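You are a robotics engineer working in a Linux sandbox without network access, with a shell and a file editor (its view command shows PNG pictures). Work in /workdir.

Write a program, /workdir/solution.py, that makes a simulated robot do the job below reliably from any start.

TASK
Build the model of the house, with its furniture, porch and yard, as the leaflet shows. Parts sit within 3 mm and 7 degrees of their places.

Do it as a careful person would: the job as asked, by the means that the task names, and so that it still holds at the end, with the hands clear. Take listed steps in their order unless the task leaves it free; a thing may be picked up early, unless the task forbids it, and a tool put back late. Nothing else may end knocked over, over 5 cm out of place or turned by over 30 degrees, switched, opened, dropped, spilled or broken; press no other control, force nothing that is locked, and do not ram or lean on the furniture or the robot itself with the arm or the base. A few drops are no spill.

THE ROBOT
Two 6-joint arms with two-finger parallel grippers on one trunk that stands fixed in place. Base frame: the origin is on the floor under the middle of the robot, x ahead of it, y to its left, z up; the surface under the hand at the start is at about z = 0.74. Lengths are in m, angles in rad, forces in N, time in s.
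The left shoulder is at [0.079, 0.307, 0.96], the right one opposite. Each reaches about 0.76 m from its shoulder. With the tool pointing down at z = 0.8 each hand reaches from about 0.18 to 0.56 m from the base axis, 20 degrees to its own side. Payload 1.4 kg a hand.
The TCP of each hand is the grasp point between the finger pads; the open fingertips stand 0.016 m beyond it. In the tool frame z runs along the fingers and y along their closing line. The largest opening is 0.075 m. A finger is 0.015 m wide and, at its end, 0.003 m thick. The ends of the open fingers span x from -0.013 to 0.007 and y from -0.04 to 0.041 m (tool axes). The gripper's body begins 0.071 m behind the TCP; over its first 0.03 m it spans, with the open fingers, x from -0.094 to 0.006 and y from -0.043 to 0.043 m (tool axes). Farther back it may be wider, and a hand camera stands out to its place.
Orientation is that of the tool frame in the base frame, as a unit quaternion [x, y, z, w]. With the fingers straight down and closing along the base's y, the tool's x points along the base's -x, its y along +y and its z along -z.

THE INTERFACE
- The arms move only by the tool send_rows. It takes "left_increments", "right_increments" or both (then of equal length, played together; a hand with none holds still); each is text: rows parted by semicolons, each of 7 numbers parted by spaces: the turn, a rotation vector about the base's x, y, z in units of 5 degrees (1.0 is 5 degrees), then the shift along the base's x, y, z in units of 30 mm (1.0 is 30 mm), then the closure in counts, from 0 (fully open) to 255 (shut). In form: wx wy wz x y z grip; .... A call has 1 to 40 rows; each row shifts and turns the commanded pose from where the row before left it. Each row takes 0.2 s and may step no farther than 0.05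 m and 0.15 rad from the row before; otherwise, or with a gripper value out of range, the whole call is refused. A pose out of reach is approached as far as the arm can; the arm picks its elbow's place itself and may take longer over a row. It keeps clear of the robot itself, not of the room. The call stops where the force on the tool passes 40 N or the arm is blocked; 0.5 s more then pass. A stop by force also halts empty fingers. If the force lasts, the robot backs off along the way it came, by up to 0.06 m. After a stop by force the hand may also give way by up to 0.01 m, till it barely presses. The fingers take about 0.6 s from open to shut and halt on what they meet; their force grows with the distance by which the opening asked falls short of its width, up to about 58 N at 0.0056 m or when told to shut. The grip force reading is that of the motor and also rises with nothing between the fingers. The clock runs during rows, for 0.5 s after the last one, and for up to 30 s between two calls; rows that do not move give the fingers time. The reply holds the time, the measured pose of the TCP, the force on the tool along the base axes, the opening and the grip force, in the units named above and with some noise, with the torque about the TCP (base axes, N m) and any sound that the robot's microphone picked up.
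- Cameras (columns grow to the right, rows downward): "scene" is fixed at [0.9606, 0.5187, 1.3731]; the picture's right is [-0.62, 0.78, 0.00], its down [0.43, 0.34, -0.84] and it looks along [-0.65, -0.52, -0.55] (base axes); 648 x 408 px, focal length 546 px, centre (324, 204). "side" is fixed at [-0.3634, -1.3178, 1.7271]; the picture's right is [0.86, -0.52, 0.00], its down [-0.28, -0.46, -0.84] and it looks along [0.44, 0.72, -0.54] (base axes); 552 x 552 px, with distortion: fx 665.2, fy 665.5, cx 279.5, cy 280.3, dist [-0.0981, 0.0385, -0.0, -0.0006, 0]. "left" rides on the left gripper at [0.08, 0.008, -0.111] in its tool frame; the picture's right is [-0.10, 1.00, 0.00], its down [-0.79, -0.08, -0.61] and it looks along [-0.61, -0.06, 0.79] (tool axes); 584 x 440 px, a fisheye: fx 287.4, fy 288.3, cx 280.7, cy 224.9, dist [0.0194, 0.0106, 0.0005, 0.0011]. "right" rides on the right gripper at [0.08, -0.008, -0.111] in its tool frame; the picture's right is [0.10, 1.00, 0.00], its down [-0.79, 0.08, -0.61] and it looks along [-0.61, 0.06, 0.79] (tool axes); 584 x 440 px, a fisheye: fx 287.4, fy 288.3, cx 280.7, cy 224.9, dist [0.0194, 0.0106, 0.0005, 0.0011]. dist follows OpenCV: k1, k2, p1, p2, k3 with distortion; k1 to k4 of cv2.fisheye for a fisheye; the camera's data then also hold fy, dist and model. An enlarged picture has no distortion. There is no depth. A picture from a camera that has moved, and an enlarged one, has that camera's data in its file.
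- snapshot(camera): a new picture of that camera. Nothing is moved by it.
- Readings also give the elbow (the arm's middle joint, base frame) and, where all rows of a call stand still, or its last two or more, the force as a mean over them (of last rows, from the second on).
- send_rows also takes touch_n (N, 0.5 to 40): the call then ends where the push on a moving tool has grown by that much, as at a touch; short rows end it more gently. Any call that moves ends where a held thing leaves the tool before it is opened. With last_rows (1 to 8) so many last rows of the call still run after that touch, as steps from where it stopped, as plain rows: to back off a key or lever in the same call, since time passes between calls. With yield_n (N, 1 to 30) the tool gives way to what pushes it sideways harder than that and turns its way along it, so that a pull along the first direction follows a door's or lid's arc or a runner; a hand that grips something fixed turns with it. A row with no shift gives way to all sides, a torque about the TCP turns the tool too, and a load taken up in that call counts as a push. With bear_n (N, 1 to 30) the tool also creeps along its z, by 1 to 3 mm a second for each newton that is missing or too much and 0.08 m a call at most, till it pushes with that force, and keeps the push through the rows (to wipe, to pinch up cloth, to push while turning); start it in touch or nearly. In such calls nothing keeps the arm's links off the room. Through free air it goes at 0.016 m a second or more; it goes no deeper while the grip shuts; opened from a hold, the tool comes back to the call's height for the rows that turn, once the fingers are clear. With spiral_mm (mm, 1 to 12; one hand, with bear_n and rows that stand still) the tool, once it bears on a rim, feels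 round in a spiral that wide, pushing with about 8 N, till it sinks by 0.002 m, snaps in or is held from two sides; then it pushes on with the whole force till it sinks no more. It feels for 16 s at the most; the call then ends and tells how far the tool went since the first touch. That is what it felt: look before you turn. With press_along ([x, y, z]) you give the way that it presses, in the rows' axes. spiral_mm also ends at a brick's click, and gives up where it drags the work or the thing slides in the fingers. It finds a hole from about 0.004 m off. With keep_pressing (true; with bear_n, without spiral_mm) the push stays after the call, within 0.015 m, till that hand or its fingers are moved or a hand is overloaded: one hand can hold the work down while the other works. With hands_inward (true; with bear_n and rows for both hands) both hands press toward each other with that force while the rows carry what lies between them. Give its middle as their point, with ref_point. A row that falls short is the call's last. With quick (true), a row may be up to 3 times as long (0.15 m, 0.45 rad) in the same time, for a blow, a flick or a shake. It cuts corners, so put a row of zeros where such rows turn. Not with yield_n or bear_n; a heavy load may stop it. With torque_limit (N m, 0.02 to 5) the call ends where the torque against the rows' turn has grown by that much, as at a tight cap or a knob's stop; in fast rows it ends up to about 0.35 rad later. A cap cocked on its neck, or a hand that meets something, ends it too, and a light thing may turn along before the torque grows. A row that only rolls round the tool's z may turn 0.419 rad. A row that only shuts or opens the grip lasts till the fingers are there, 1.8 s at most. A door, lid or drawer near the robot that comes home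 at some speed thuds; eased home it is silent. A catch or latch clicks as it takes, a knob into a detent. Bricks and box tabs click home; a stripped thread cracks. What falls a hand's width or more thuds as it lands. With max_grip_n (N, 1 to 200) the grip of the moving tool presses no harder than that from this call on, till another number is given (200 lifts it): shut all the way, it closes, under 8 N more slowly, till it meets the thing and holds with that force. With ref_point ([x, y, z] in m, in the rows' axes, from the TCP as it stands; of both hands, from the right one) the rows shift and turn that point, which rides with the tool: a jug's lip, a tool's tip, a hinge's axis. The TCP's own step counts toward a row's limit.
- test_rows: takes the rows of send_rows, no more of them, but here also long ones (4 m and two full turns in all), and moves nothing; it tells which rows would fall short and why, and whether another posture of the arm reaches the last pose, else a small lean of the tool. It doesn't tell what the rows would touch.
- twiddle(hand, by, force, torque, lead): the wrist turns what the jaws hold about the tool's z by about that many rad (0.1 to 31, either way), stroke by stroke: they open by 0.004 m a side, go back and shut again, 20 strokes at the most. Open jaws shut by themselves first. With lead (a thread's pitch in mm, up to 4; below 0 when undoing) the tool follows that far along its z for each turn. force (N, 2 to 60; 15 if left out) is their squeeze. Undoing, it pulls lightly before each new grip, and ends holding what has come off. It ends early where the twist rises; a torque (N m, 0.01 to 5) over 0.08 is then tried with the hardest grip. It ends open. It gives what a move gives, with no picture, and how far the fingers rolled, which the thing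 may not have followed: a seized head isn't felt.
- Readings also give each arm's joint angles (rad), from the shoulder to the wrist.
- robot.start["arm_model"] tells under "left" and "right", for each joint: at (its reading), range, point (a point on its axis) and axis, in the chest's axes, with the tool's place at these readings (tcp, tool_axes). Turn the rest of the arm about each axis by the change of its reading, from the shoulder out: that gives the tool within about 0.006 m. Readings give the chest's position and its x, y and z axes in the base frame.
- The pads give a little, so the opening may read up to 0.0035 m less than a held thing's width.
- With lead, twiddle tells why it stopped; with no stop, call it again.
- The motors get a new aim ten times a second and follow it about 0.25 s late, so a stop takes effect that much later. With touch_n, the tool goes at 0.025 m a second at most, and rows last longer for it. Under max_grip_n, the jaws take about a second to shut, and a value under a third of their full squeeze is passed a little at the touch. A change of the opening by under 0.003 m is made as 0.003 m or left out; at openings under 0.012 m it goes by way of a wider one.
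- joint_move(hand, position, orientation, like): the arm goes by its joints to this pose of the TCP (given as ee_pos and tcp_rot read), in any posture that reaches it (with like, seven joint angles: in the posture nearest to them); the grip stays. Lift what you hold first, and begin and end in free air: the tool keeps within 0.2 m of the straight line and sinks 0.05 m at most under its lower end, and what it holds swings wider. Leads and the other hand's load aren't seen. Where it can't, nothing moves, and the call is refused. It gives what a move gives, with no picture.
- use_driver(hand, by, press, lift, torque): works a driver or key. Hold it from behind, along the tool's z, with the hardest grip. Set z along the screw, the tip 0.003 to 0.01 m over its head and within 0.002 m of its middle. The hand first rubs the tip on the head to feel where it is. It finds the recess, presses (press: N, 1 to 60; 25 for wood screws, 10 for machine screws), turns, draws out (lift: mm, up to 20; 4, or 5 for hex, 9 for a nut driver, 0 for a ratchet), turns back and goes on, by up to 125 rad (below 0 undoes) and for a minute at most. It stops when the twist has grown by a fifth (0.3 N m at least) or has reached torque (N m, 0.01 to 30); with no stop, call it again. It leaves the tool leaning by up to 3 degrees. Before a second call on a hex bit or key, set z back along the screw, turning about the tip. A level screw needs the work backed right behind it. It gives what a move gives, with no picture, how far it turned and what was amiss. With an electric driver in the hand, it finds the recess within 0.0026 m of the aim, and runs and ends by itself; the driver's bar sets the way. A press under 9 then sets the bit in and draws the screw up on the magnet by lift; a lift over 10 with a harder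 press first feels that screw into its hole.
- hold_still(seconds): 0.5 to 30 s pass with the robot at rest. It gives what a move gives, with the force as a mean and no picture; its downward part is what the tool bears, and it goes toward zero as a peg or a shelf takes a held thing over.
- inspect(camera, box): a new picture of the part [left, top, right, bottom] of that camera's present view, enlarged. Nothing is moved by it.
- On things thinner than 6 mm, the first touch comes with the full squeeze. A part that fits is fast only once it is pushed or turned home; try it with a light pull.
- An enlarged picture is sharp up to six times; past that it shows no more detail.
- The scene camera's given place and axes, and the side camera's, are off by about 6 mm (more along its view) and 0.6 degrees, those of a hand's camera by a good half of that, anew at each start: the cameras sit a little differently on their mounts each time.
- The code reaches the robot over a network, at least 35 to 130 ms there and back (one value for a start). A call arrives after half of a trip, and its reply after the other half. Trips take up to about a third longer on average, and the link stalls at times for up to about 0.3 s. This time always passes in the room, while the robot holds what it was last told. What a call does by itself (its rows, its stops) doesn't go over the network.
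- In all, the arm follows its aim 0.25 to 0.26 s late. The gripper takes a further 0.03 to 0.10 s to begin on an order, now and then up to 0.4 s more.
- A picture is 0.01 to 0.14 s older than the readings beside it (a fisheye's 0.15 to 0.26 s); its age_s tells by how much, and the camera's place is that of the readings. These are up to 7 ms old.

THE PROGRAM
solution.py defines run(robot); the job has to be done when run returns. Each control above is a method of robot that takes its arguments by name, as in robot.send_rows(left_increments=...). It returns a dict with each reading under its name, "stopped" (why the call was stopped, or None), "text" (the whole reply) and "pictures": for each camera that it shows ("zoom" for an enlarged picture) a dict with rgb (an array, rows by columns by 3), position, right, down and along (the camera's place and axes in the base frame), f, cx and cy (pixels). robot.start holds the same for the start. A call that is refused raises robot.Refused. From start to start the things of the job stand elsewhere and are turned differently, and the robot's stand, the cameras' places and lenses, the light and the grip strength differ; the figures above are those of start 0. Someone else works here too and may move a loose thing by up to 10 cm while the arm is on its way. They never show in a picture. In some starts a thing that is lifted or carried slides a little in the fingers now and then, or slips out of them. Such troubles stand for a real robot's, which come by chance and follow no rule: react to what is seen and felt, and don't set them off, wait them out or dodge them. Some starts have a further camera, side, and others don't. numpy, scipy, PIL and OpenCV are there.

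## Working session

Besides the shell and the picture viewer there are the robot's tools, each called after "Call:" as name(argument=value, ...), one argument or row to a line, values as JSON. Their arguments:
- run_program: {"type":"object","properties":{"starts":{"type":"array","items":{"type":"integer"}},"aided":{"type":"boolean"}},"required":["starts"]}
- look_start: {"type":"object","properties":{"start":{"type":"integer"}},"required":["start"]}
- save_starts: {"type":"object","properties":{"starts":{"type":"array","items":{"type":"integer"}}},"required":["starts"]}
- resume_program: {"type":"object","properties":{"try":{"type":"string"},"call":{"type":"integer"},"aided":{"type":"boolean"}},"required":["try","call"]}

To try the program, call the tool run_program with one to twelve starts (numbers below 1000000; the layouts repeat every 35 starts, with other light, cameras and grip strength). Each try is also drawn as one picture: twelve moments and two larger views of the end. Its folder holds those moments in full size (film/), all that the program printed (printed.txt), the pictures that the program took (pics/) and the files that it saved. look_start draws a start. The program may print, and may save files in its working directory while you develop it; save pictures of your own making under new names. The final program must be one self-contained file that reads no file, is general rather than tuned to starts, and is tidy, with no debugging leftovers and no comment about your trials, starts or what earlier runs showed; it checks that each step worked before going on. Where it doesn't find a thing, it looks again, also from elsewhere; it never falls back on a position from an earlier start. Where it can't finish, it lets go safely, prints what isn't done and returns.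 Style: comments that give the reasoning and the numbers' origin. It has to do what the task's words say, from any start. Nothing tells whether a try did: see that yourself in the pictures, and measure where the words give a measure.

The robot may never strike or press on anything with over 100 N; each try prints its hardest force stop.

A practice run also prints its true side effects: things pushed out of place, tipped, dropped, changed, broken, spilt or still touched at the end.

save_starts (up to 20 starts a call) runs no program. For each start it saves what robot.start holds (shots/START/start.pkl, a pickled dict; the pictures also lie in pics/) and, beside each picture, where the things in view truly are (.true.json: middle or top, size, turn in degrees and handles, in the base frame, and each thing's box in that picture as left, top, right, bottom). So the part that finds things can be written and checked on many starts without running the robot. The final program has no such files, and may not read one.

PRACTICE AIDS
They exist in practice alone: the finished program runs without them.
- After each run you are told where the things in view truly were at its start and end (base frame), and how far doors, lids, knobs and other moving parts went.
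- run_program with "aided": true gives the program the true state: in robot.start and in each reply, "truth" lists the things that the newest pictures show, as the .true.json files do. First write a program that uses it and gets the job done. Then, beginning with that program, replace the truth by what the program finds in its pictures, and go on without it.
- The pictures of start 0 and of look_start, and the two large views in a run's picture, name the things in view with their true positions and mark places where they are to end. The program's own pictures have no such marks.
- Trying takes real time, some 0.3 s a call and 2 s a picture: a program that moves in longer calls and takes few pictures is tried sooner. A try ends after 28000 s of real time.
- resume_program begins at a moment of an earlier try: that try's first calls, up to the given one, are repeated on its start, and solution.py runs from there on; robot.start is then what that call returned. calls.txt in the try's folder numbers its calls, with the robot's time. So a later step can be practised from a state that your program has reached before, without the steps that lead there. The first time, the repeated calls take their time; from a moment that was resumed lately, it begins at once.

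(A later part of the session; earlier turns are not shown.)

Call:
run_program(
  starts=[9],
  aided=true,
)

```text
start 9: the program ran to its end; ended at 1 s after 4 calls; force stops 0; side effects: none; picture: runs/003_start9/film.png
truly, at the start (base frame, m): model lawn base middle [0.395, -0.1, 0.76], turned -90.0 degrees; brick doorway wall middle [0.295, 0.15, 0.788], turned -90.0 degrees; long brick wall middle [0.385, 0.15, 0.788], turned -90.0 degrees; short brick wall middle [0.49, 0.085, 0.788], turned 0.0 degrees; short brick wall middle [0.49, 0.175, 0.788], turned 0.0 degrees; long blue wall middle [0.25, 0.15, 0.788], turned -90.0 degrees; long blue wall middle [0.34, 0.15, 0.788], turned -90.0 degrees; short blue wall middle [0.49, 0.13, 0.788], turned 0.0 degrees; short blue wall middle [0.49, 0.22, 0.788], turned 0.0 degrees; tiny dining table middle [0.285, 0.342, 0.764], turned -171.0 degrees; tiny sofa middle [0.417, 0.294, 0.764], turned 104.0 degrees; tiny bed middle [0.465, 0.383, 0.755], turned 100.0 degrees; porch column middle [0.52, -0.49, 0.785], turned -90.0 degrees; porch column middle [0.31, -0.49, 0.785], turned -90.0 degrees; porch roof middle [0.349, 0.367, 0.758], turned -100.0 degrees; model tree middle [0.373, -0.38, 0.782], turned -163.0 degrees
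truly, at the end (base frame, m): model lawn base middle [0.395, -0.1, 0.76], turned -90.0 degrees; brick doorway wall middle [0.295, 0.15, 0.788], turned -90.0 degrees; long brick wall middle [0.385, 0.15, 0.788], turned -90.0 degrees; short brick wall middle [0.49, 0.085, 0.788], turned 0.0 degrees; short brick wall middle [0.49, 0.175, 0.788], turned 0.0 degrees; long blue wall middle [0.25, 0.15, 0.788], turned -90.0 degrees; long blue wall middle [0.34, 0.15, 0.788], turned -90.0 degrees; short blue wall middle [0.49, 0.13, 0.788], turned 0.0 degrees; short blue wall middle [0.49, 0.22, 0.788], turned 0.0 degrees; tiny dining table middle [0.285, 0.342, 0.764], turned -171.0 degrees; tiny sofa middle [0.417, 0.294, 0.764], turned 104.0 degrees; tiny bed middle [0.465, 0.383, 0.755], turned 100.0 degrees; porch column middle [0.52, -0.49, 0.785], turned -90.0 degrees; porch column middle [0.31, -0.49, 0.785], turned -90.0 degrees; porch roof middle [0.349, 0.367, 0.758], turned -100.0 degrees; model tree middle [0.373, -0.38, 0.782], turned -163.0 degrees
aw': 100.0, 'tilt': 0, 'foot_top_z': [0.74, 0.769]}, {'name': 'porch column', 'centre': [0.52, -0.49, 0.785], 'size': [0.01, 0.01, 0.064], 'yaw': -90.0, 'tilt': 0, 'foot_top_z': [0.753, 0.817]}, {'name': 'porch column', 'centre': [0.31, -0.49, 0.785], 'size': [0.01, 0.01, 0.064], 'yaw': -90.0, 'tilt': 0, 'foot_top_z': [0.753, 0.817]}, {'name': 'porch roof', 'centre': [0.349, 0.367, 0.758], 'size': [0.058, 0.03, 0.025], 'yaw': -100.0, 'tilt': 11, 'foot_top_z': [0.74, 0.777]}, {'name': 'model tree', 'centre': [0.373, -0.38, 0.782], 'size': [0.026, 0.026, 0.066], 'yaw': -163.0, 'tilt': 0, 'foot_top_z': [0.749, 0.815]}]
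['Refused', 'start']
2.15 times; it has an f, cx and cy of its own
{'position': array([-0.1015, -0.6552,  1.9685]), 'right': array([ 0.7135, -0.7007,  0.    ]), 'down': array([-0.5908, -0.6015, -0.5378]), 'along': array([ 0.3768,  0.3837, -0.8431]), 'f': 1203.6, 'cx': 123.2, 'cy': 405.9, 'age_s': 0.098} (408, 648, 3)
{'position': array([-0.1015, -0.6552,  1.9685]), 'right': array([ 0.7135, -0.7007,  0.    ]), 'down': array([-0.5908, -0.6015, -0.5378]), 'along': array([ 0.3768,  0.3837, -0.8431]), 'f': 2690.3, 'cx': 67.2, 'cy': 907.2, 'age_s': 0.121} (408, 648, 3)
t: 1.0
left_ee_pos: [0.3061, 0.3786, 0.9695]
left_tcp_rot: [-0.002, 1.0, 0.007, -0.004]
left_ft_force: [-0.5, 0.2, 1.2]
left_wrist_torque: [0.01, -0.01, 0.04]
left_opening: 0.0749
left_grip_force: 0.1
left_joint angles: [-0.257, 0.113, 0.0, 1.749, 1.285, 1.587, -0.253]
left_elbow: [0.1079, 0.3132, 1.222]
right_ee_pos: [0.2812, -0.2771, 0.9785]
right_tcp_rot: [0.0, 1.0, 0.002, 0.0]
right_ft_force: [0.0, -0.2, -2.9]
right_wrist_torque: [-0.02, -0.05, 0.05]
right_opening: 0.0749
right_grip_force: 0.0
right_joint angles: [0.084, -0.023, 0.0, 1.855, 1.309, 1.567, 0.084]
right_elbow: [0.074, -0.2989, 1.224]
right joints allow a turn about the tool's z of: [2.094, -2.269]
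chest position: [-0.0001, 0.0001, 0.96]
chest axes: [[1.0, 0.0, 0.0], [0.0, 1.0, 0.0], [0.0, 0.0, 1.0]]
dict_keys(['stopped', 'text', 't', 'left_ee_pos', 'left_tcp_rot', 'left_ft_force', 'left_wrist_torque', 'left_opening', 'left_grip_force', 'left_joint angles', 'left_elbow', 'right_ee_pos', 'right_tcp_rot', 'right_ft_force', 'right_wrist_torque', 'right_opening', 'right_grip_force', 'right_joint angles', 'right_elbow', "right joints allow a turn about the tool's z of", 'chest position', 'chest axes', 'truth', 'pictures'])
dict_keys([])
taken
dict_keys(['stopped', 'text', 'taken', 'truth', 'pictures'])
dict_keys(['right'])
```

```bash
cd /workdir; ls -R runs/003_start9; cat runs/003_start9/calls.txt; python3 -c "
import json,os,pickle
import numpy as np
for s in range(35):
    th={}
    for c in ['scene','left','right','side']:
        p=f'shots/{s}/pics/000_{c}.true.json'
        if os.path.exists(p):
            for x in json.load(open(p))['things']:
                th[(x['name'],tuple(x['centre']))]=x
    g=lambda n:[x for k,x in th.items() if k[0]==n]
    w=g('brick doorway wall')[0]
    o=np.array(w['centre'])-[0.245,0.2,0.788]
    f=lambda x:'(%4d %4d %3d y%4d t%2d)'%(*((np.array(x['centre'])-o)*1000).round(),x['yaw'],x['tilt'])
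    print(s,(o*1000).round().astype(int),w['yaw'],' '.join(n[:4]+f(x) for n,N in [('base','model lawn base'),('tab','tiny dining table'),('sofa','tiny sofa'),('bed','tiny bed'),('pr','porch roof'),('tree','model tree')] for x in g(N)), 'COL' if any(x['yaw']!=-90 for x in g('porch column')) else '', len(th))
"
```

```text
runs/003_start9:
calls.txt
film
film.png
pics
printed.txt
solution.py

runs/003_start9/film:
00_0s.png
01_0s.png
02_0s.png
03_0s.png
04_0s.png
05_0s.png
06_1s.png
07_1s.png
08_1s.png
09_1s.png
10_1s.png
11_1s.png

runs/003_start9/pics:
000_left.json
000_left.png
000_right.json
000_right.png
000_scene.json
000_scene.png
000_side.json
000_side.png
001_zoom.json
001_zoom.png
002_zoom.json
002_zoom.png
004_right.json
004_right.png
1 0.1 s inspect
2 0.2 s inspect
3 1.0 s send_rows
4 1.1 s snapshot
0 [0 0 0] -90.0 base( 345  -31 760 y -94 t 0) tab( 215  335 764 y -90 t 0) sofa( 314  432 755 y 177 t 0) bed( 295  365 764 y  99 t 0) pr( 432  313 761 y-170 t 0) tree( 315 -440 786 y -90 t 0)  16
1 [0 0 0] -90.0 base( 345  -50 760 y -90 t 0) tab( 239  363 764 y-140 t 0) sofa( 326  317 764 y -44 t 0) bed( 409  365 764 y  16 t 0) pr( 511  358 761 y-127 t 0) tree( 369 -461 782 y-140 t 0)  16
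2 [0 0 0] -90.0 base( 315  -26 760 y  89 t 0) tab( 245  427 753 y  68 t86) sofa( 316  378 764 y -40 t 0) bed( 407  440 755 y 161 t 0) pr( 507  326 761 y  28 t 0) tree( 315 -440 786 y -90 t 0)  16
3 [0 0 0] -90.0 base( 345  -50 760 y -90 t 0) tab( 215  335 764 y -90 t 0) sofa( 532  362 760 y 135 t14) bed( 367  406 762 y  18 t24) pr( 468  437 752 y -98 t 0) tree( 315 -440 786 y -90 t 0)  16
4 [  0 -50   0] -90.0 base( 341  -30 760 y -96 t 0) tab( 215  335 764 y -90 t 0) sofa( 522  456 755 y -99 t 0) bed( 357  373 764 y 106 t 0) pr( 459  398 761 y -42 t 0) tree( 315 -440 786 y -90 t 0)  16
5 [ 50 -50   0] -90.0 base( 345  -50 760 y -90 t 0) tab( 215  335 764 y -90 t 0) sofa( 435  440 755 y-159 t 0) bed( 327  435 755 y -26 t 0) pr( 543  319 757 y-121 t20) tree( 323 -382 782 y   1 t 0)  16
6 [0 0 0] -90.0 base( 359  -15 760 y -12 t 0) tab( 241  398 764 y-111 t 0) sofa( 491  435 755 y  27 t 0) bed( 403  306 764 y  85 t 0) pr( 402  380 761 y -43 t 0) tree( 315 -440 786 y -90 t 0)  16
7 [0 0 0] -90.0 base( 345  -50 760 y -90 t 0) tab( 244  370 764 y  25 t 0) sofa( 286  441 755 y 148 t 0) bed( 345  343 764 y 167 t 0) pr( 526  419 752 y -12 t 0) tree( 315 -440 786 y -90 t 0)  16
8 [  0 -50   0] -90.0 base( 345  -50 760 y -90 t 0) tab( 244  386 764 y -38 t 0) sofa( 300  340 764 y -90 t 0) bed( 536  394 755 y-152 t 0) pr( 414  436 752 y -45 t 0) tree( 315 -440 786 y -90 t 0)  16
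9 [ 50 -50   0] -90.0 base( 345  -50 760 y -90 t 0) tab( 235  392 764 y-171 t 0) sofa( 367  344 764 y 104 t 0) bed( 415  433 755 y 100 t 0) pr( 299  417 758 y-100 t11) tree( 323 -330 782 y-163 t 0)  16
10 [100 -50   0] -90.0 base( 345  -50 760 y -90 t 0) tab( 215  335 764 y -90 t 0) sofa( 279  409 761 y -97 t20) bed( 485  430 755 y -50 t 0) pr( 508  315 761 y -36 t 0) tree( 318 -410 782 y   0 t 0)  16
11 [ 33 -48   0] -91.0 base( 341  -51 760 y -91 t 0) tab( 242  398 764 y -92 t 0) sofa( 286  341 764 y  32 t 0) bed( 435  347 764 y  95 t 0) pr( 364  408 760 y  52 t13) tree( 301 -410 782 y-108 t 0) COL 16
12 [0 0 0] -90.0 base( 345  -50 760 y -90 t 0) tab( 215  335 764 y -90 t 0) sofa( 499  415 755 y   8 t 5) bed( 363  324 764 y 160 t 0) pr( 513  344 761 y 164 t 0) tree( 315 -440 786 y -90 t 0)  16
13 [ 50 -50   0] -90.0 base( 345  -50 760 y -90 t 0) tab( 215  335 764 y -90 t 0) sofa( 347  414 755 y 176 t 0) bed( 480  334 764 y  42 t 0) pr( 497  398 761 y-163 t 0) tree( 315 -440 786 y -90 t 0)  16
14 [0 0 0] -90.0 base( 345  -50 760 y -90 t 0) tab( 215  335 764 y -90 t 0) sofa( 496  368 764 y 169 t 0) bed( 385  430 755 y -91 t 0) pr( 542  308 757 y-158 t 9) tree( 322 -412 782 y -86 t 0)  16
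15 [100 -50   0] -90.0 base( 345  -50 760 y -90 t 0) tab( 241  382 764 y -72 t 0) sofa( 376  354 764 y 166 t 0) bed( 543  380 755 y-157 t 0) pr( 457  435 752 y 171 t 0) tree( 319 -409 782 y  77 t 0)  16
16 [ 46 -49   0] -92.0 base( 338  -52 760 y -92 t 0) tab( 218  336 764 y -92 t 0) sofa( 516  411 755 y -35 t 0) bed( 330  362 764 y 137 t 0) pr( 440  389 761 y-174 t 0) tree( 297 -441 786 y -92 t 0) COL 16
17 [0 0 0] -90.0 base( 345  -50 760 y -90 t 0) tab( 245  383 764 y 132 t 0) sofa( 535  317 755 y  57 t 2) bed( 368  319 764 y  53 t 0) pr( 499  386 761 y-169 t 0) tree( 315 -440 786 y -90 t 0)  16
18 [ 50 -50   0] -90.0 base( 345  -50 760 y -90 t 0) tab( 238  324 764 y-130 t 0) sofa( 322  434 755 y  90 t 0) bed( 256  433 755 y 131 t 0) pr( 398  360 761 y-111 t 0) tree( 324 -416 782 y   5 t 0)  16
19 [0 0 0] -90.0 base( 367  -28 760 y 175 t 0) tab( 215  335 764 y -90 t 0) sofa( 501  434 752 y 173 t90) bed( 409  387 764 y-156 t 0) pr( 488  348 761 y-153 t 0) tree( 309 -408 782 y  80 t 0)  16
20 [0 0 0] -90.0 base( 345  -50 760 y -90 t 0) tab( 215  335 764 y -90 t 0) sofa( 469  435 752 y  50 t90) bed( 483  301 764 y -95 t 0) pr( 340  437 752 y-128 t 0) tree( 316 -413 782 y-126 t 0)  16
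21 [ 50 -50   0] -90.0 base( 345  -50 760 y -90 t 0) tab( 215  335 764 y -90 t 0) sofa( 371  327 764 y  82 t 0) bed( 494  424 755 y  99 t 0) pr( 267  416 758 y  85 t12) tree( 315 -440 786 y -90 t 0)  16
22 [0 0 0] -90.0 base( 353  -60 760 y -87 t 0) tab( 215  335 764 y -90 t 0) sofa( 477  364 764 y -41 t 0) bed( 354  352 764 y  25 t 0) pr( 357  416 757 y-179 t20) tree( 315 -440 786 y -90 t 0)  16
23 [100 -50   0] -90.0 base( 345  -50 760 y -90 t 0) tab( 242  325 764 y 143 t 0) sofa( 446  418 759 y-142 t15) bed( 414  346 764 y-127 t 0) pr( 543  390 757 y-139 t 9) tree( 305 -416 782 y  81 t 0)  16
24 [0 0 0] -90.0 base( 345  -50 760 y -90 t 0) tab( 235  354 764 y  38 t 0) sofa( 329  368 764 y -76 t 0) bed( 537  334 759 y 125 t12) pr( 472  437 752 y -31 t 0) tree( 315 -440 786 y -90 t 0)  16
25 [0 0 0] -90.0 base( 345  -50 760 y -90 t 0) tab( 215  335 764 y -90 t 0) sofa( 376  334 764 y -17 t 0) bed( 262  438 755 y  27 t 0) pr( 528  382 759 y -19 t12) tree( 315 -440 786 y -90 t 0)  16
26 [  0 -50   0] -90.0 base( 345  -50 760 y -90 t 0) tab( 240  346 764 y -53 t 0) sofa( 340  437 755 y -64 t 0) bed( 438  346 764 y   6 t 0) pr( 490  469 752 y-129 t 0) tree( 315 -440 786 y -90 t 0)  16
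27 [0 0 0] -90.0 base( 345  -50 760 y -90 t 0) tab( 220  435 755 y 151 t 0) sofa( 326  363 764 y 134 t 0) bed( 541  378 755 y  64 t 2) pr( 373  438 752 y  49 t 0) tree( 322 -418 782 y -30 t 0)  16
28 [0 0 0] -90.0 base( 357    2 760 y   2 t 0) tab( 215  335 764 y -90 t 0) sofa( 499  431 755 y 158 t 0) bed( 539  336 755 y   0 t 0) pr( 290  407 760 y-120 t14) tree( 298 -407 782 y  98 t 0)  16
29 [0 0 0] -90.0 base( 337  -52 760 y  94 t 0) tab( 242  340 764 y  48 t 0) sofa( 357  428 755 y  39 t 0) bed( 450  317 764 y-141 t 0) pr( 535  381 752 y -79 t 0) tree( 315 -440 786 y -90 t 0)  16
30 [0 0 0] -90.0 base( 345  -50 760 y -90 t 0) tab( 229  408 762 y 175 t21) sofa( 380  408 762 y 127 t21) bed( 474  343 764 y-141 t 0) pr( 303  382 761 y -95 t 0) tree( 315 -440 786 y -90 t 0)  16
31 [ 36 -46   0] -90.0 base( 344  -50 760 y -90 t 0) tab( 238  316 764 y-151 t 0) sofa( 402  436 755 y 159 t 0) bed( 453  336 764 y 120 t 0) pr( 284  413 759 y 140 t13) tree( 312 -440 786 y -90 t 0)  16
32 [ 3 -1  0] -90.0 base( 346  -50 760 y -90 t 0) tab( 215  335 764 y -90 t 0) sofa( 292  313 764 y -33 t 0) bed( 338  421 759 y 134 t13) pr( 442  384 761 y -27 t 0) tree( 316 -440 786 y -90 t 0)  16
33 [0 0 0] -90.0 base( 365  -78 760 y 167 t 0) tab( 215  335 764 y -90 t 0) sofa( 377  420 755 y-162 t 0) bed( 458  437 755 y -73 t 0) pr( 296  327 761 y-116 t 0) tree( 315 -440 786 y -90 t 0)  16
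34 [  0 -50   0] -90.0 base( 345  -50 760 y -90 t 0) tab( 240  416 760 y-174 t15) sofa( 370  338 764 y  82 t 0) bed( 336  440 755 y 152 t 0) pr( 495  388 761 y-123 t 0) tree( 314 -417 782 y-118 t 0)  16
```

View /workdir/runs/003_start9/film.png

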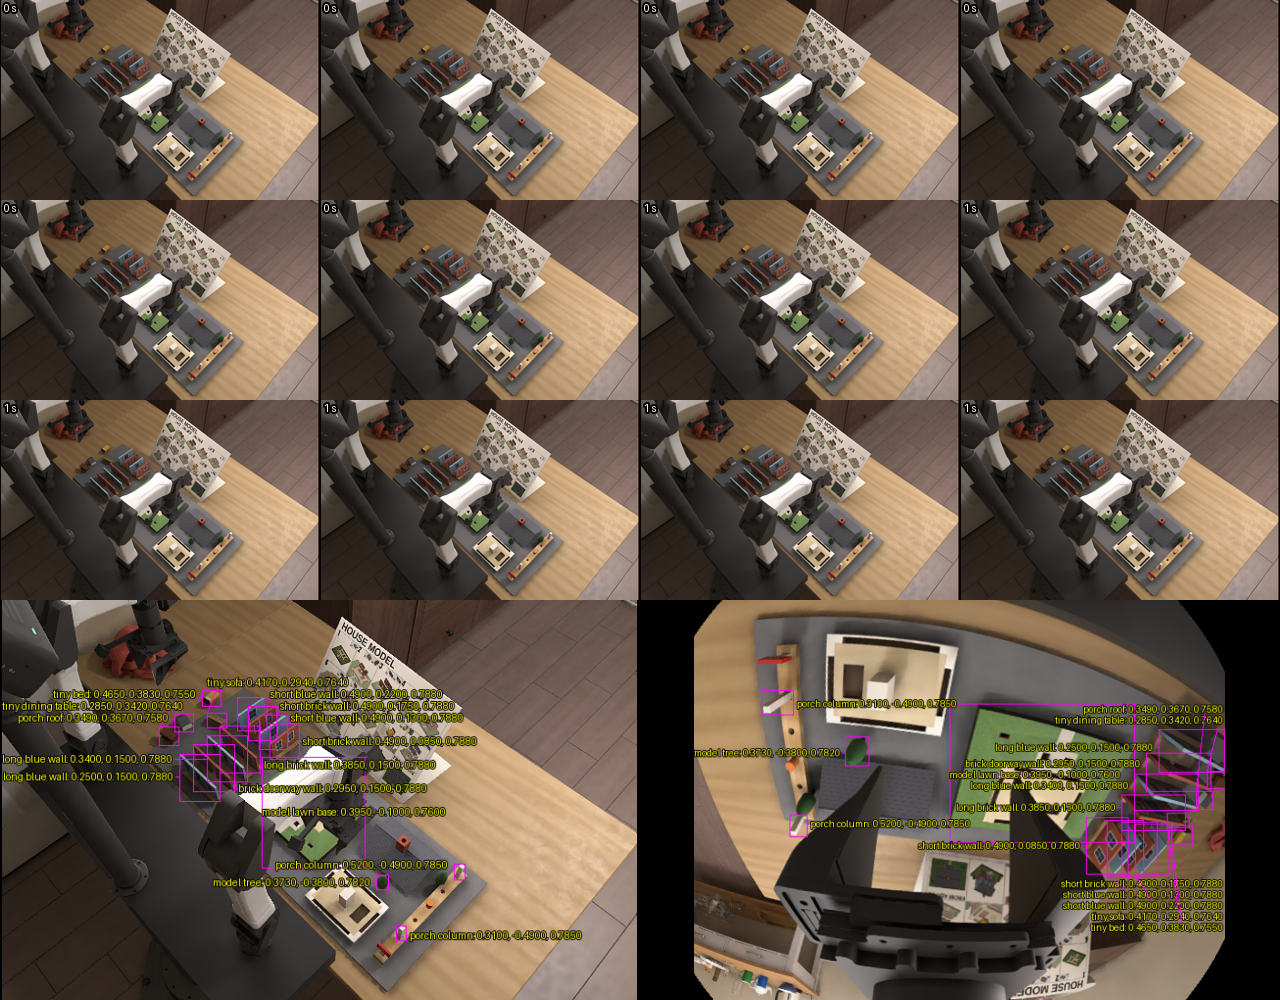

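View /workdir/runs/003_start9/pics/001_zoom.png

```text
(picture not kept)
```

View /workdir/runs/003_start9/pics/002_zoom.png

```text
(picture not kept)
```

```bash
cd /workdir; cat > solution.py <<'EOF'
import numpy as np, pickle
from scipy.spatial.transform import Rotation as Rot
def rows(p0,R0,p1,R1,g,step=0.03,astep=0.1):
    d=p1-p0; w=(R1*R0.inv()).as_rotvec()
    n=int(max(1,np.ceil(np.linalg.norm(d)/step),np.ceil(np.linalg.norm(w)/astep)))
    return ';'.join([' '.join('%.5f'%v for v in [*(np.degrees(w)/5/n),*(d/0.03/n)])+' %d'%g]*n)
def run(robot):
    s=robot.start
    p=np.array(s['right_ee_pos']); R=Rot.from_quat(s['right_tcp_rot'])
    D=Rot.from_quat([0,1,0,0])
    p1=np.array([0.44,-0.08,1.02]); R1=Rot.from_euler('z',10,degrees=True)*Rot.from_euler('y',-50,degrees=True)*D
    r=robot.send_rows(right_increments=rows(p,R,p1,R1,0)); print(r['text'])
    r=robot.snapshot(camera='right')
    r=robot.inspect(camera='right',box=[100,0,480,280])
    print({k:v for k,v in r['pictures']['zoom'].items() if k!='rgb'})
    for x in range(130,420,75):
        for y in range(10,200,60):
            robot.inspect(camera='right',box=[x,y,x+100,y+75])
EOF
```

```text
(no output)
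```

Call:
run_program(
  starts=[0],
)

```text
start 0: the program ran to its end; ended at 4 s after 19 calls; force stops 0; side effects: none; picture: runs/004_start0/film.png
truly, at the start (base frame, m): model lawn base middle [0.345, -0.031, 0.76], turned -94.0 degrees; brick doorway wall middle [0.245, 0.2, 0.788], turned -90.0 degrees; long brick wall middle [0.335, 0.2, 0.788], turned -90.0 degrees; short brick wall middle [0.44, 0.135, 0.788], turned 0.0 degrees; short brick wall middle [0.44, 0.225, 0.788], turned 0.0 degrees; long blue wall middle [0.2, 0.2, 0.788], turned -90.0 degrees; long blue wall middle [0.29, 0.2, 0.788], turned -90.0 degrees; short blue wall middle [0.44, 0.18, 0.788], turned 0.0 degrees; short blue wall middle [0.44, 0.27, 0.788], turned 0.0 degrees; tiny dining table middle [0.215, 0.335, 0.764], turned -90.0 degrees; tiny sofa middle [0.314, 0.432, 0.755], turned 177.0 degrees; tiny bed middle [0.295, 0.365, 0.764], turned 99.0 degrees; porch column middle [0.47, -0.44, 0.785], turned -90.0 degrees; porch column middle [0.26, -0.44, 0.785], turned -90.0 degrees; porch roof middle [0.432, 0.313, 0.761], turned -170.0 degrees; model tree middle [0.315, -0.44, 0.786], turned -90.0 degrees
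truly, at the end (base frame, m): model lawn base middle [0.345, -0.031, 0.76], turned -94.0 degrees; brick doorway wall middle [0.245, 0.2, 0.788], turned -90.0 degrees; long brick wall middle [0.335, 0.2, 0.788], turned -90.0 degrees; short brick wall middle [0.44, 0.135, 0.788], turned 0.0 degrees; short brick wall middle [0.44, 0.225, 0.788], turned 0.0 degrees; long blue wall middle [0.2, 0.2, 0.788], turned -90.0 degrees; long blue wall middle [0.29, 0.2, 0.788], turned -90.0 degrees; short blue wall middle [0.44, 0.18, 0.788], turned 0.0 degrees; short blue wall middle [0.44, 0.27, 0.788], turned 0.0 degrees; tiny dining table middle [0.215, 0.335, 0.764], turned -90.0 degrees; tiny sofa middle [0.314, 0.432, 0.755], turned 177.0 degrees; tiny bed middle [0.295, 0.365, 0.764], turned 99.0 degrees; porch column middle [0.47, -0.44, 0.785], turned -90.0 degrees; porch column middle [0.26, -0.44, 0.785], turned -90.0 degrees; porch roof middle [0.432, 0.313, 0.761], turned -170.0 degrees; model tree middle [0.315, -0.44, 0.786], turned -90.0 degrees
t: 2.6
left_ee_pos: [0.2966, 0.4024, 0.9723]
left_tcp_rot: [0.0, 1.0, 0.009, -0.005]
left_ft_force: [0.0, 0.0, 1.0]
left_wrist_torque: [-0.03, 0.01, 0.0]
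left_opening: 0.075
left_grip_force: 0.0
left_joint angles: [-0.339, 0.105, 0.0, 1.747, 1.293, 1.59, -0.339]
left_elbow: [0.1049, 0.3162, 1.223]
right_ee_pos: [0.4395, -0.079, 1.022]
right_tcp_rot: [-0.077, 0.903, 0.04, 0.42]
right_ft_force: [-1.8, -0.9, -0.1]
right_wrist_torque: [0.03, 0.04, 0.02]
right_opening: 0.075
right_grip_force: 0.0
right_joint angles: [0.623, 0.08, 0.0, 1.768, 0.471, 1.904, 0.305]
right_elbow: [0.0941, -0.276, 1.223]
right joints allow a turn about the tool's z of: [1.745, -2.443]
chest position: [-0.0001, -0.0, 0.96]
chest axes: [[1.0, 0.0, 0.0], [0.0, 1.0, 0.0], [0.0, 0.0, 1.0]]
{'position': array([ 0.3063, -0.1112,  1.0315]), 'right': array([-0.2302,  0.9708, -0.0666]), 'down': array([0.0273, 0.0749, 0.9968]), 'along': array([ 0.9728,  0.2277, -0.0438]), 'f': 294.6, 'cx': 271.6, 'cy': 433.7, 'age_s': 0.211}
```

```bash
cd /workdir; python3 -c "
from PIL import Image
import glob
o=Image.new('RGB',(584*2,440))
for i,f in enumerate(['002_right','003_zoom']): o.paste(Image.open(f'runs/004_start0/pics/{f}.png'),(584*i,0))
o.save('v/a.png')
"; cat runs/004_start0/pics/002_right.json;echo; cat runs/004_start0/pics/004_zoom.json;echo;  cat runs/004_start0/pics/010_zoom.json
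```

```text
{"position": [0.3063, -0.1112, 1.0315], "right": [-0.2305, 0.9707, -0.0669], "down": [0.027, 0.0751, 0.9968], "along": [0.9727, 0.228, -0.0436], "f": 287.4, "cx": 280.7, "cy": 224.9, "fy": 288.3, "dist": [0.0194, 0.0106, 0.0005, 0.0011], "model": "fisheye", "age_s": 0.227}
{"position": [0.306, -0.1107, 1.0315], "right": [-0.232, 0.9704, -0.0665], "down": [0.0272, 0.0749, 0.9968], "along": [0.9723, 0.2295, -0.0438], "f": 1124.9, "cx": 800.4, "cy": 1159.0, "age_s": 0.204}
{"position": [0.3055, -0.1104, 1.0316], "right": [-0.2341, 0.9699, -0.0672], "down": [0.0262, 0.0753, 0.9968], "along": [0.9718, 0.2316, -0.0431], "f": 1594.1, "cx": 444.2, "cy": 624.7, "age_s": 0.224}
```

View /workdir/v/a.png

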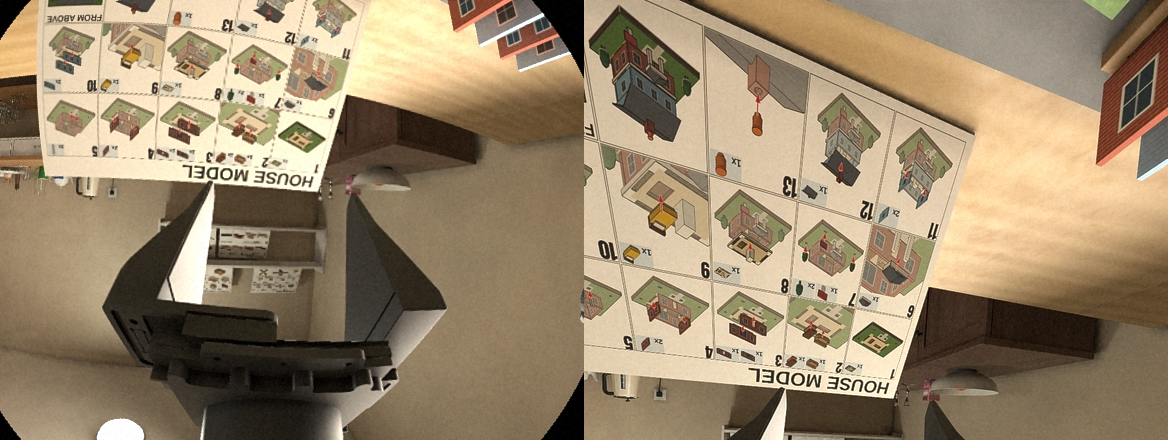

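```bash
cd /workdir; sed -i 's/np.array(\[0.44,-0.08,1.02\])/np.array([0.44,-0.10,0.97])/; s/-50,degrees/-38,degrees/; s/'"'z',10"'/'"'z',5"'/' solution.py; python3 - <<'EOF'
s=open('/workdir/solution.py').read()
s=s[:s.index("    r=robot.snapshot")]+'''    robot.hold_still(seconds=10)
    r=robot.snapshot(camera='right')
    for x in range(50,400,75):
        for y in range(0,200,58):
            robot.inspect(camera='right',box=[x,y,x+100,y+75])
'''
open('/workdir/solution.py','w').write(s)
EOF
```

```text
(no output)
```

Call:
run_program(
  starts=[0],
)

```text
start 0: the program ran to its end; ended at 14 s after 23 calls; force stops 0; side effects: none; picture: runs/005_start0/film.png
truly, at the start (base frame, m): model lawn base middle [0.345, -0.031, 0.76], turned -94.0 degrees; brick doorway wall middle [0.245, 0.2, 0.788], turned -90.0 degrees; long brick wall middle [0.335, 0.2, 0.788], turned -90.0 degrees; short brick wall middle [0.44, 0.135, 0.788], turned 0.0 degrees; short brick wall middle [0.44, 0.225, 0.788], turned 0.0 degrees; long blue wall middle [0.2, 0.2, 0.788], turned -90.0 degrees; long blue wall middle [0.29, 0.2, 0.788], turned -90.0 degrees; short blue wall middle [0.44, 0.18, 0.788], turned 0.0 degrees; short blue wall middle [0.44, 0.27, 0.788], turned 0.0 degrees; tiny dining table middle [0.215, 0.335, 0.764], turned -90.0 degrees; tiny sofa middle [0.314, 0.432, 0.755], turned 177.0 degrees; tiny bed middle [0.295, 0.365, 0.764], turned 99.0 degrees; porch column middle [0.47, -0.44, 0.785], turned -90.0 degrees; porch column middle [0.26, -0.44, 0.785], turned -90.0 degrees; porch roof middle [0.432, 0.313, 0.761], turned -170.0 degrees; model tree middle [0.315, -0.44, 0.786], turned -90.0 degrees
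truly, at the end (base frame, m): model lawn base middle [0.345, -0.031, 0.76], turned -94.0 degrees; brick doorway wall middle [0.245, 0.2, 0.788], turned -90.0 degrees; long brick wall middle [0.335, 0.2, 0.788], turned -90.0 degrees; short brick wall middle [0.44, 0.135, 0.788], turned 0.0 degrees; short brick wall middle [0.44, 0.225, 0.788], turned 0.0 degrees; long blue wall middle [0.2, 0.2, 0.788], turned -90.0 degrees; long blue wall middle [0.29, 0.2, 0.788], turned -90.0 degrees; short blue wall middle [0.44, 0.18, 0.788], turned 0.0 degrees; short blue wall middle [0.44, 0.27, 0.788], turned 0.0 degrees; tiny dining table middle [0.215, 0.335, 0.764], turned -90.0 degrees; tiny sofa middle [0.314, 0.432, 0.755], turned 177.0 degrees; tiny bed middle [0.295, 0.365, 0.764], turned 99.0 degrees; porch column middle [0.47, -0.44, 0.785], turned -90.0 degrees; porch column middle [0.26, -0.44, 0.785], turned -90.0 degrees; porch roof middle [0.432, 0.313, 0.761], turned -170.0 degrees; model tree middle [0.315, -0.44, 0.786], turned -90.0 degrees
t: 2.0
left_ee_pos: [0.2966, 0.4023, 0.9723]
left_tcp_rot: [0.0, 1.0, 0.009, -0.005]
left_ft_force: [0.0, 0.1, 1.0]
left_wrist_torque: [-0.03, 0.01, 0.0]
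left_opening: 0.075
left_grip_force: 0.0
left_joint angles: [-0.339, 0.105, 0.0, 1.747, 1.293, 1.59, -0.339]
left_elbow: [0.1049, 0.3162, 1.223]
right_ee_pos: [0.4403, -0.1005, 0.9711]
right_tcp_rot: [-0.042, 0.945, 0.017, 0.324]
right_ft_force: [-0.4, -0.2, 1.3]
right_wrist_torque: [0.02, 0.08, -0.01]
right_opening: 0.075
right_grip_force: 0.0
right_joint angles: [0.552, 0.208, 0.0, 1.714, 0.609, 1.845, 0.377]
right_elbow: [0.1241, -0.261, 1.218]
right joints allow a turn about the tool's z of: [1.571, -2.443]
chest position: [-0.0001, -0.0, 0.96]
chest axes: [[1.0, 0.0, 0.0], [0.0, 1.0, 0.0], [0.0, 0.0, 1.0]]
```

```bash
cd /workdir; cat > /tmp/mos.py <<'EOF'
import cv2,json,glob,numpy as np
F=1800;W=2600;H=2200;cx=1800;cy=2000
out=np.zeros((H,W,3),np.uint8)
for f in sorted(glob.glob('runs/005_start0/pics/*zoom.png')):
    j=json.load(open(f[:-3]+'json')); im=cv2.imread(f)
    s=F/j['f']
    M=np.array([[s,0,cx-j['cx']*s],[0,s,cy-j['cy']*s]])
    w=cv2.warpAffine(im,M,(W,H),flags=cv2.INTER_CUBIC); m=cv2.warpAffine(np.ones(im.shape[:2],np.uint8),M,(W,H),flags=0)
    m=cv2.erode(m,np.ones((5,5)))>0
    out[m]=w[m]
out=out[::-1,::-1]
cv2.imwrite('v/mos.png',out)
cv2.imwrite('v/a.png',cv2.resize(out,None,fx=.4,fy=.4,interpolation=cv2.INTER_AREA))
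EOF
python3 /tmp/mos.py
```

```text
(no output)
```

View /workdir/v/a.png

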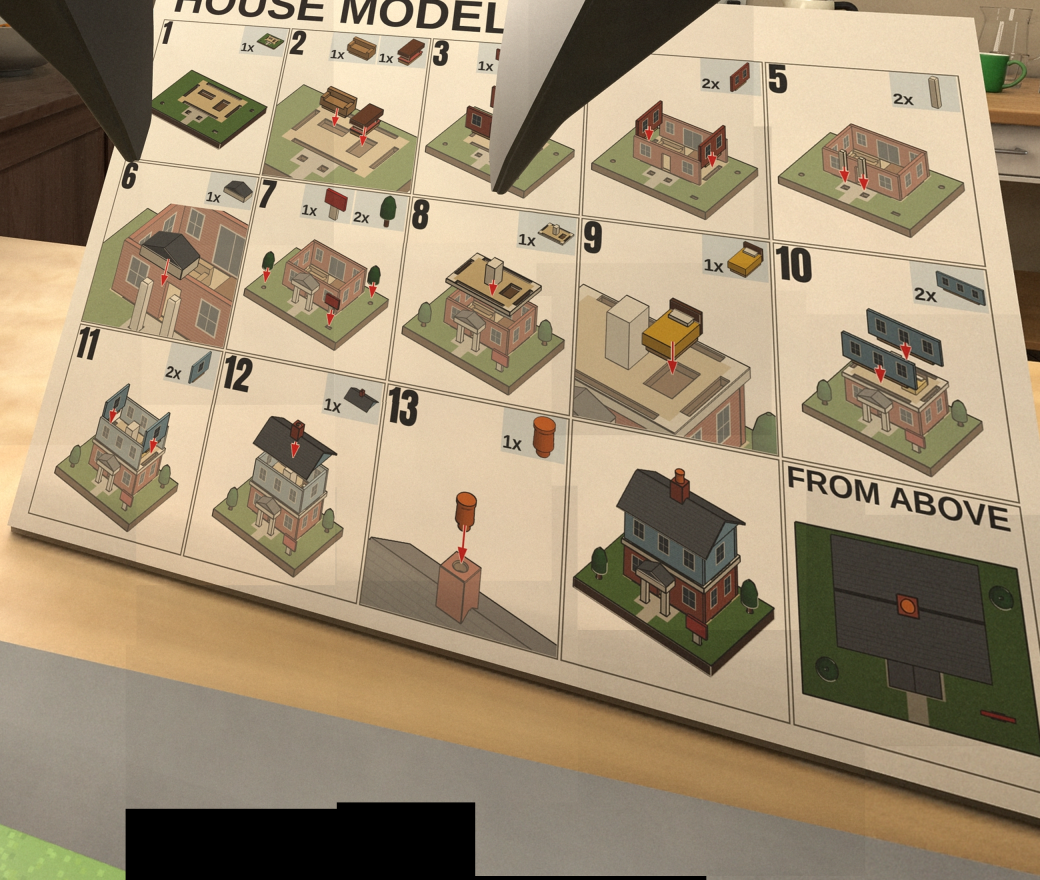

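```bash
cd /workdir; python3 -c "
import cv2,numpy as np
m=cv2.imread('v/mos.png')
def c(x0,y0,x1,y1,s=1.0): 
    return cv2.resize(m[int(y0*2.5):int(y1*2.5),int(x0*2.5):int(x1*2.5)],(600,600),interpolation=cv2.INTER_CUBIC)
a=np.hstack([c(270,30,430,190),c(590,60,760,230),c(90,170,260,340)]);b=np.hstack([c(240,180,410,350),c(400,210,580,390),c(580,240,780,440)])
cv2.imwrite('v/a.png',np.vstack([a,b]))
"
```

```text
(no output)
```

View /workdir/v/a.png

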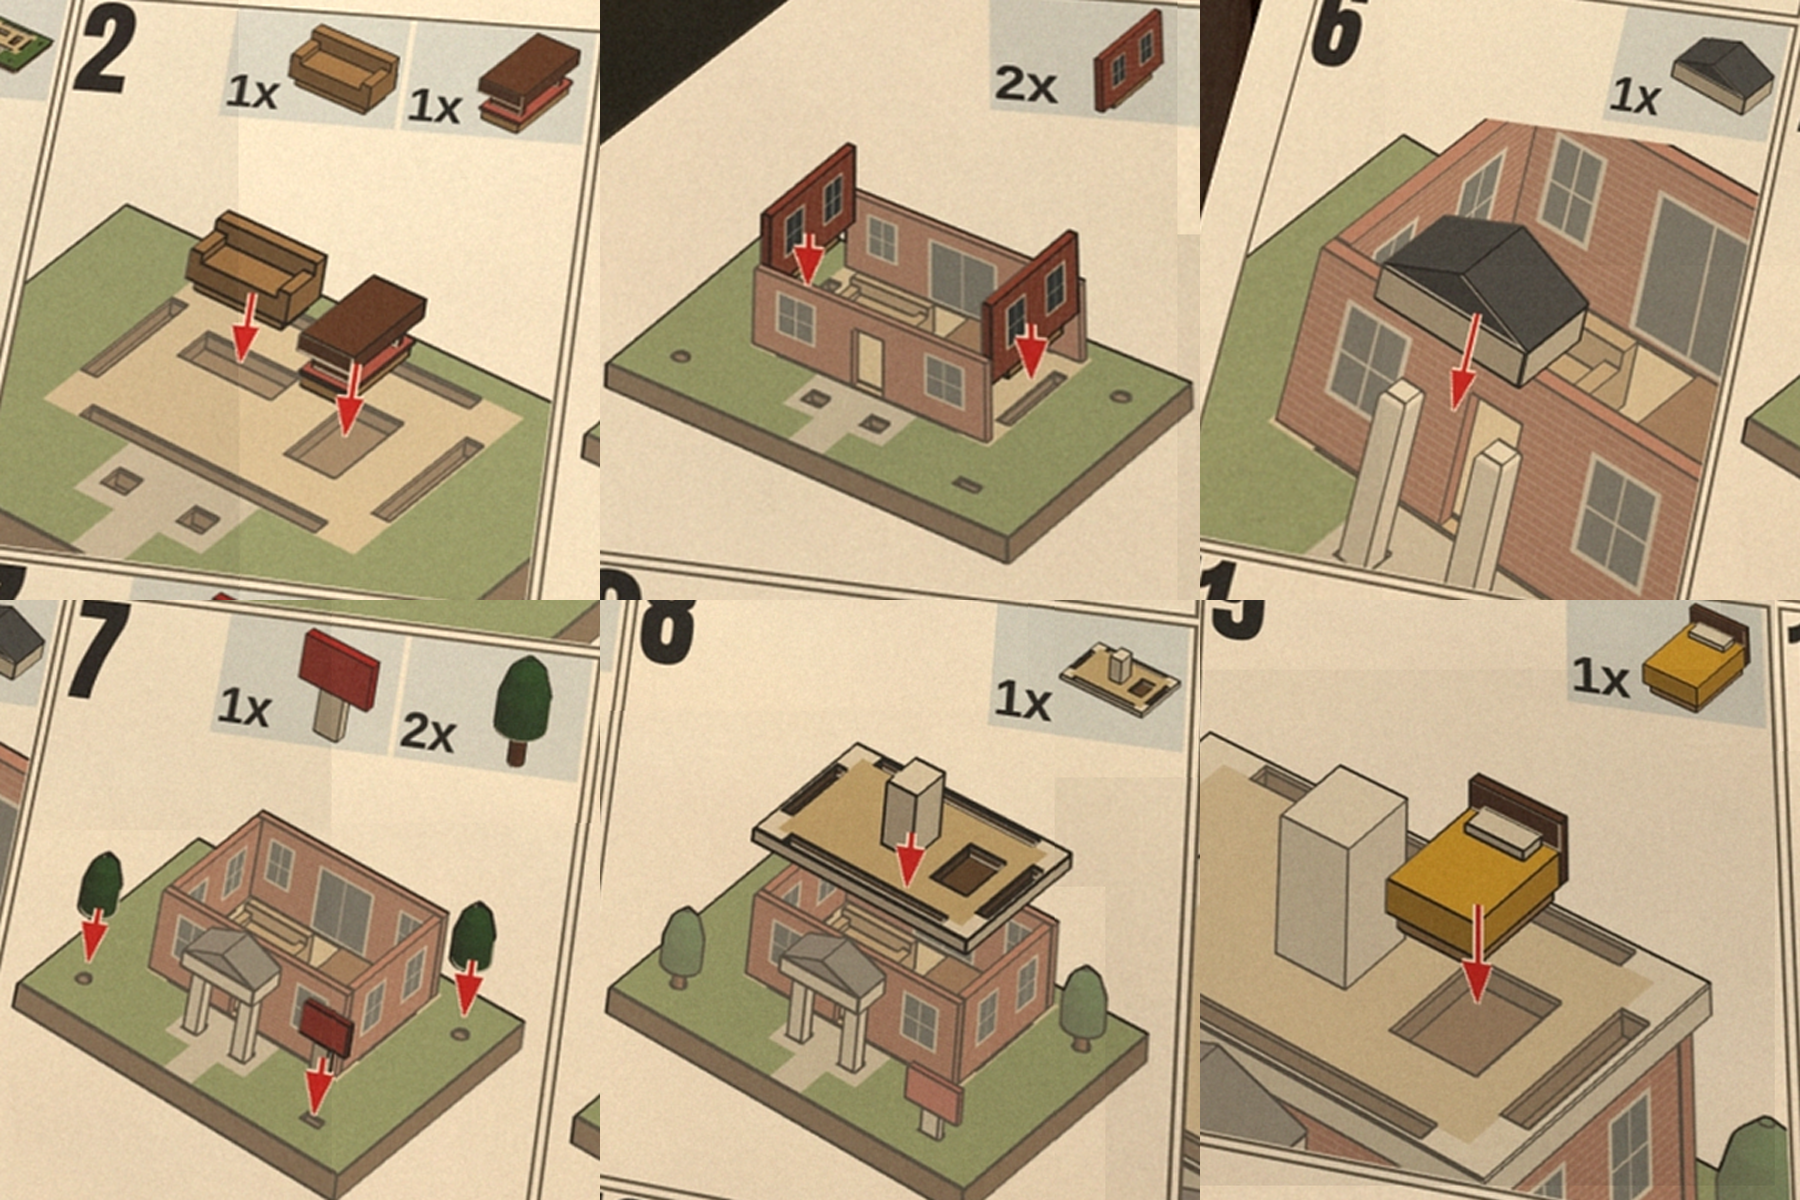

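```bash
cd /workdir
python3 - <<'EOF'
import pickle,numpy as np
from scipy.spatial.transform import Rotation as Rot
np.set_printoptions(precision=4,suppress=True,linewidth=150)
for s in [0,5,9]:
  st=pickle.load(open(f'shots/{s}/start.pkl','rb'))
  for h in ['left','right']:
    m=st['arm_model'][h]
    P=np.array(m['point']);A=np.array(m['axis']);q=np.array(m['at']);tcp=np.array(m['tcp']);R=np.array(m['tool_axes']).T
    # undo joints from the tip inward to a canonical posture
    q0=np.array([0,0,0,np.pi/2,np.pi/2,np.pi/2,0])
    for i in range(7):
        if i==2: continue
        r=Rot.from_rotvec(A[i]/np.linalg.norm(A[i])*(q0[i]-q[i])).as_matrix()
        c=P[i].copy()
        P[i+1:]=(P[i+1:]-c)@r.T+c; A[i+1:]=A[i+1:]@r.T; tcp=r@(tcp-c)+c; R=r@R
    if s==0: print(h);print(np.hstack([P,A]));print(R)
    print(s,h,tcp,P[3],P[4],st['chest position'], np.array(st[h+'_ee_pos'])-m['tcp'])
    p=st['pictures'][h]; Rt=Rot.from_quat(st[h+'_tcp_rot']).as_matrix()
    print('  cam',Rt.T@(p['position']-np.array(st[h+'_ee_pos'])),Rt.T@p['right'],Rt.T@p['along'],p['f'],p['fy'],p['cx'],p['cy'],p['dist'])
EOF
```

```text
left
[[ 0.06    0.3    -0.0409  0.      0.     -1.    ]
 [ 0.08    0.2999  0.      0.      1.      0.    ]
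 [ 0.08    0.2999  0.      0.      0.      0.    ]
 [ 0.08    0.3     0.264   0.      1.      0.    ]
 [ 0.325   0.2999  0.324   0.      1.      0.    ]
 [ 0.3645  0.3     0.25    1.     -0.0001  0.0001]
 [ 0.325   0.3     0.2147 -0.0001  0.      1.    ]]
[[-1.      0.0001  0.0001]
 [ 0.0002  1.     -0.    ]
 [-0.0001 -0.0001 -1.    ]]
0 left [0.281  0.3    0.0837] [0.08  0.3   0.264] [0.325  0.2999 0.324 ] [-0.0001, -0.0, 0.96] [ 0.0002 -0.0001  0.96  ]
  cam [ 0.0807  0.0084 -0.1107] [-0.0986  0.9951 -0.0002] [-0.6085 -0.0602  0.7912] 287.4 288.3 280.7 224.9 [0.0194 0.0106 0.0005 0.0011]
right
[[ 0.06   -0.3    -0.0409  0.      0.      1.    ]
 [ 0.08   -0.3     0.     -0.      1.      0.    ]
 [ 0.08   -0.3     0.      0.      0.      0.    ]
 [ 0.08   -0.3     0.264  -0.      1.     -0.    ]
 [ 0.325  -0.3     0.324  -0.      1.      0.    ]
 [ 0.3645 -0.3     0.25   -1.     -0.      0.    ]
 [ 0.325  -0.3     0.2147 -0.0001 -0.0001 -1.    ]]
[[-1.      0.0001 -0.0001]
 [ 0.0001  1.     -0.0001]
 [ 0.0001 -0.0001 -1.    ]]
0 right [ 0.281  -0.3     0.0837] [ 0.08  -0.3    0.264] [ 0.325 -0.3    0.324] [-0.0001, -0.0, 0.96] [-0.0001 -0.0001  0.96  ]
  cam [ 0.0808 -0.0082 -0.1103] [ 0.0959  0.9953 -0.0005] [-0.6086  0.059   0.7912] 287.4 288.3 280.7 224.9 [0.0194 0.0106 0.0005 0.0011]
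5 left [0.281  0.3001 0.0837] [0.0801 0.3    0.264 ] [0.325 0.3   0.324] [0.0002, 0.0, 0.9601] [ 0.0002 -0.0002  0.96  ]
  cam [ 0.081  0.009 -0.11 ] [-0.0987  0.9952 -0.0008] [-0.6114 -0.06    0.7889] 287.4 288.3 280.7 224.9 [0.0194 0.0106 0.0005 0.0011]
5 right [ 0.281  -0.3     0.0837] [ 0.08   -0.2999  0.264 ] [ 0.325  -0.3     0.3239] [0.0002, 0.0, 0.9601] [-0.0002 -0.0002  0.9598]
  cam [ 0.0806 -0.0073 -0.1108] [ 0.0965  0.9953 -0.0002] [-0.6096  0.0592  0.7905] 287.4 288.3 280.7 224.9 [0.0194 0.0106 0.0005 0.0011]
9 left [0.281  0.3    0.0837] [0.08  0.3   0.264] [0.325 0.3   0.324] [-0.0001, 0.0001, 0.96] [0.0001 0.     0.9601]
  cam [ 0.0802  0.0087 -0.1105] [-0.0992  0.9951  0.0003] [-0.6078 -0.0608  0.7917] 287.4 288.3 280.7 224.9 [0.0194 0.0106 0.0005 0.0011]
9 right [ 0.281  -0.3001  0.0837] [ 0.08  -0.3    0.264] [ 0.325 -0.3    0.324] [-0.0001, 0.0001, 0.96] [ 0.0001 -0.0001  0.9602]
  cam [ 0.0814 -0.0073 -0.11  ] [ 0.0962  0.9954 -0.0007] [-0.609   0.0594  0.791 ] 287.4 288.3 280.7 224.9 [0.0194 0.0106 0.0005 0.0011]
```

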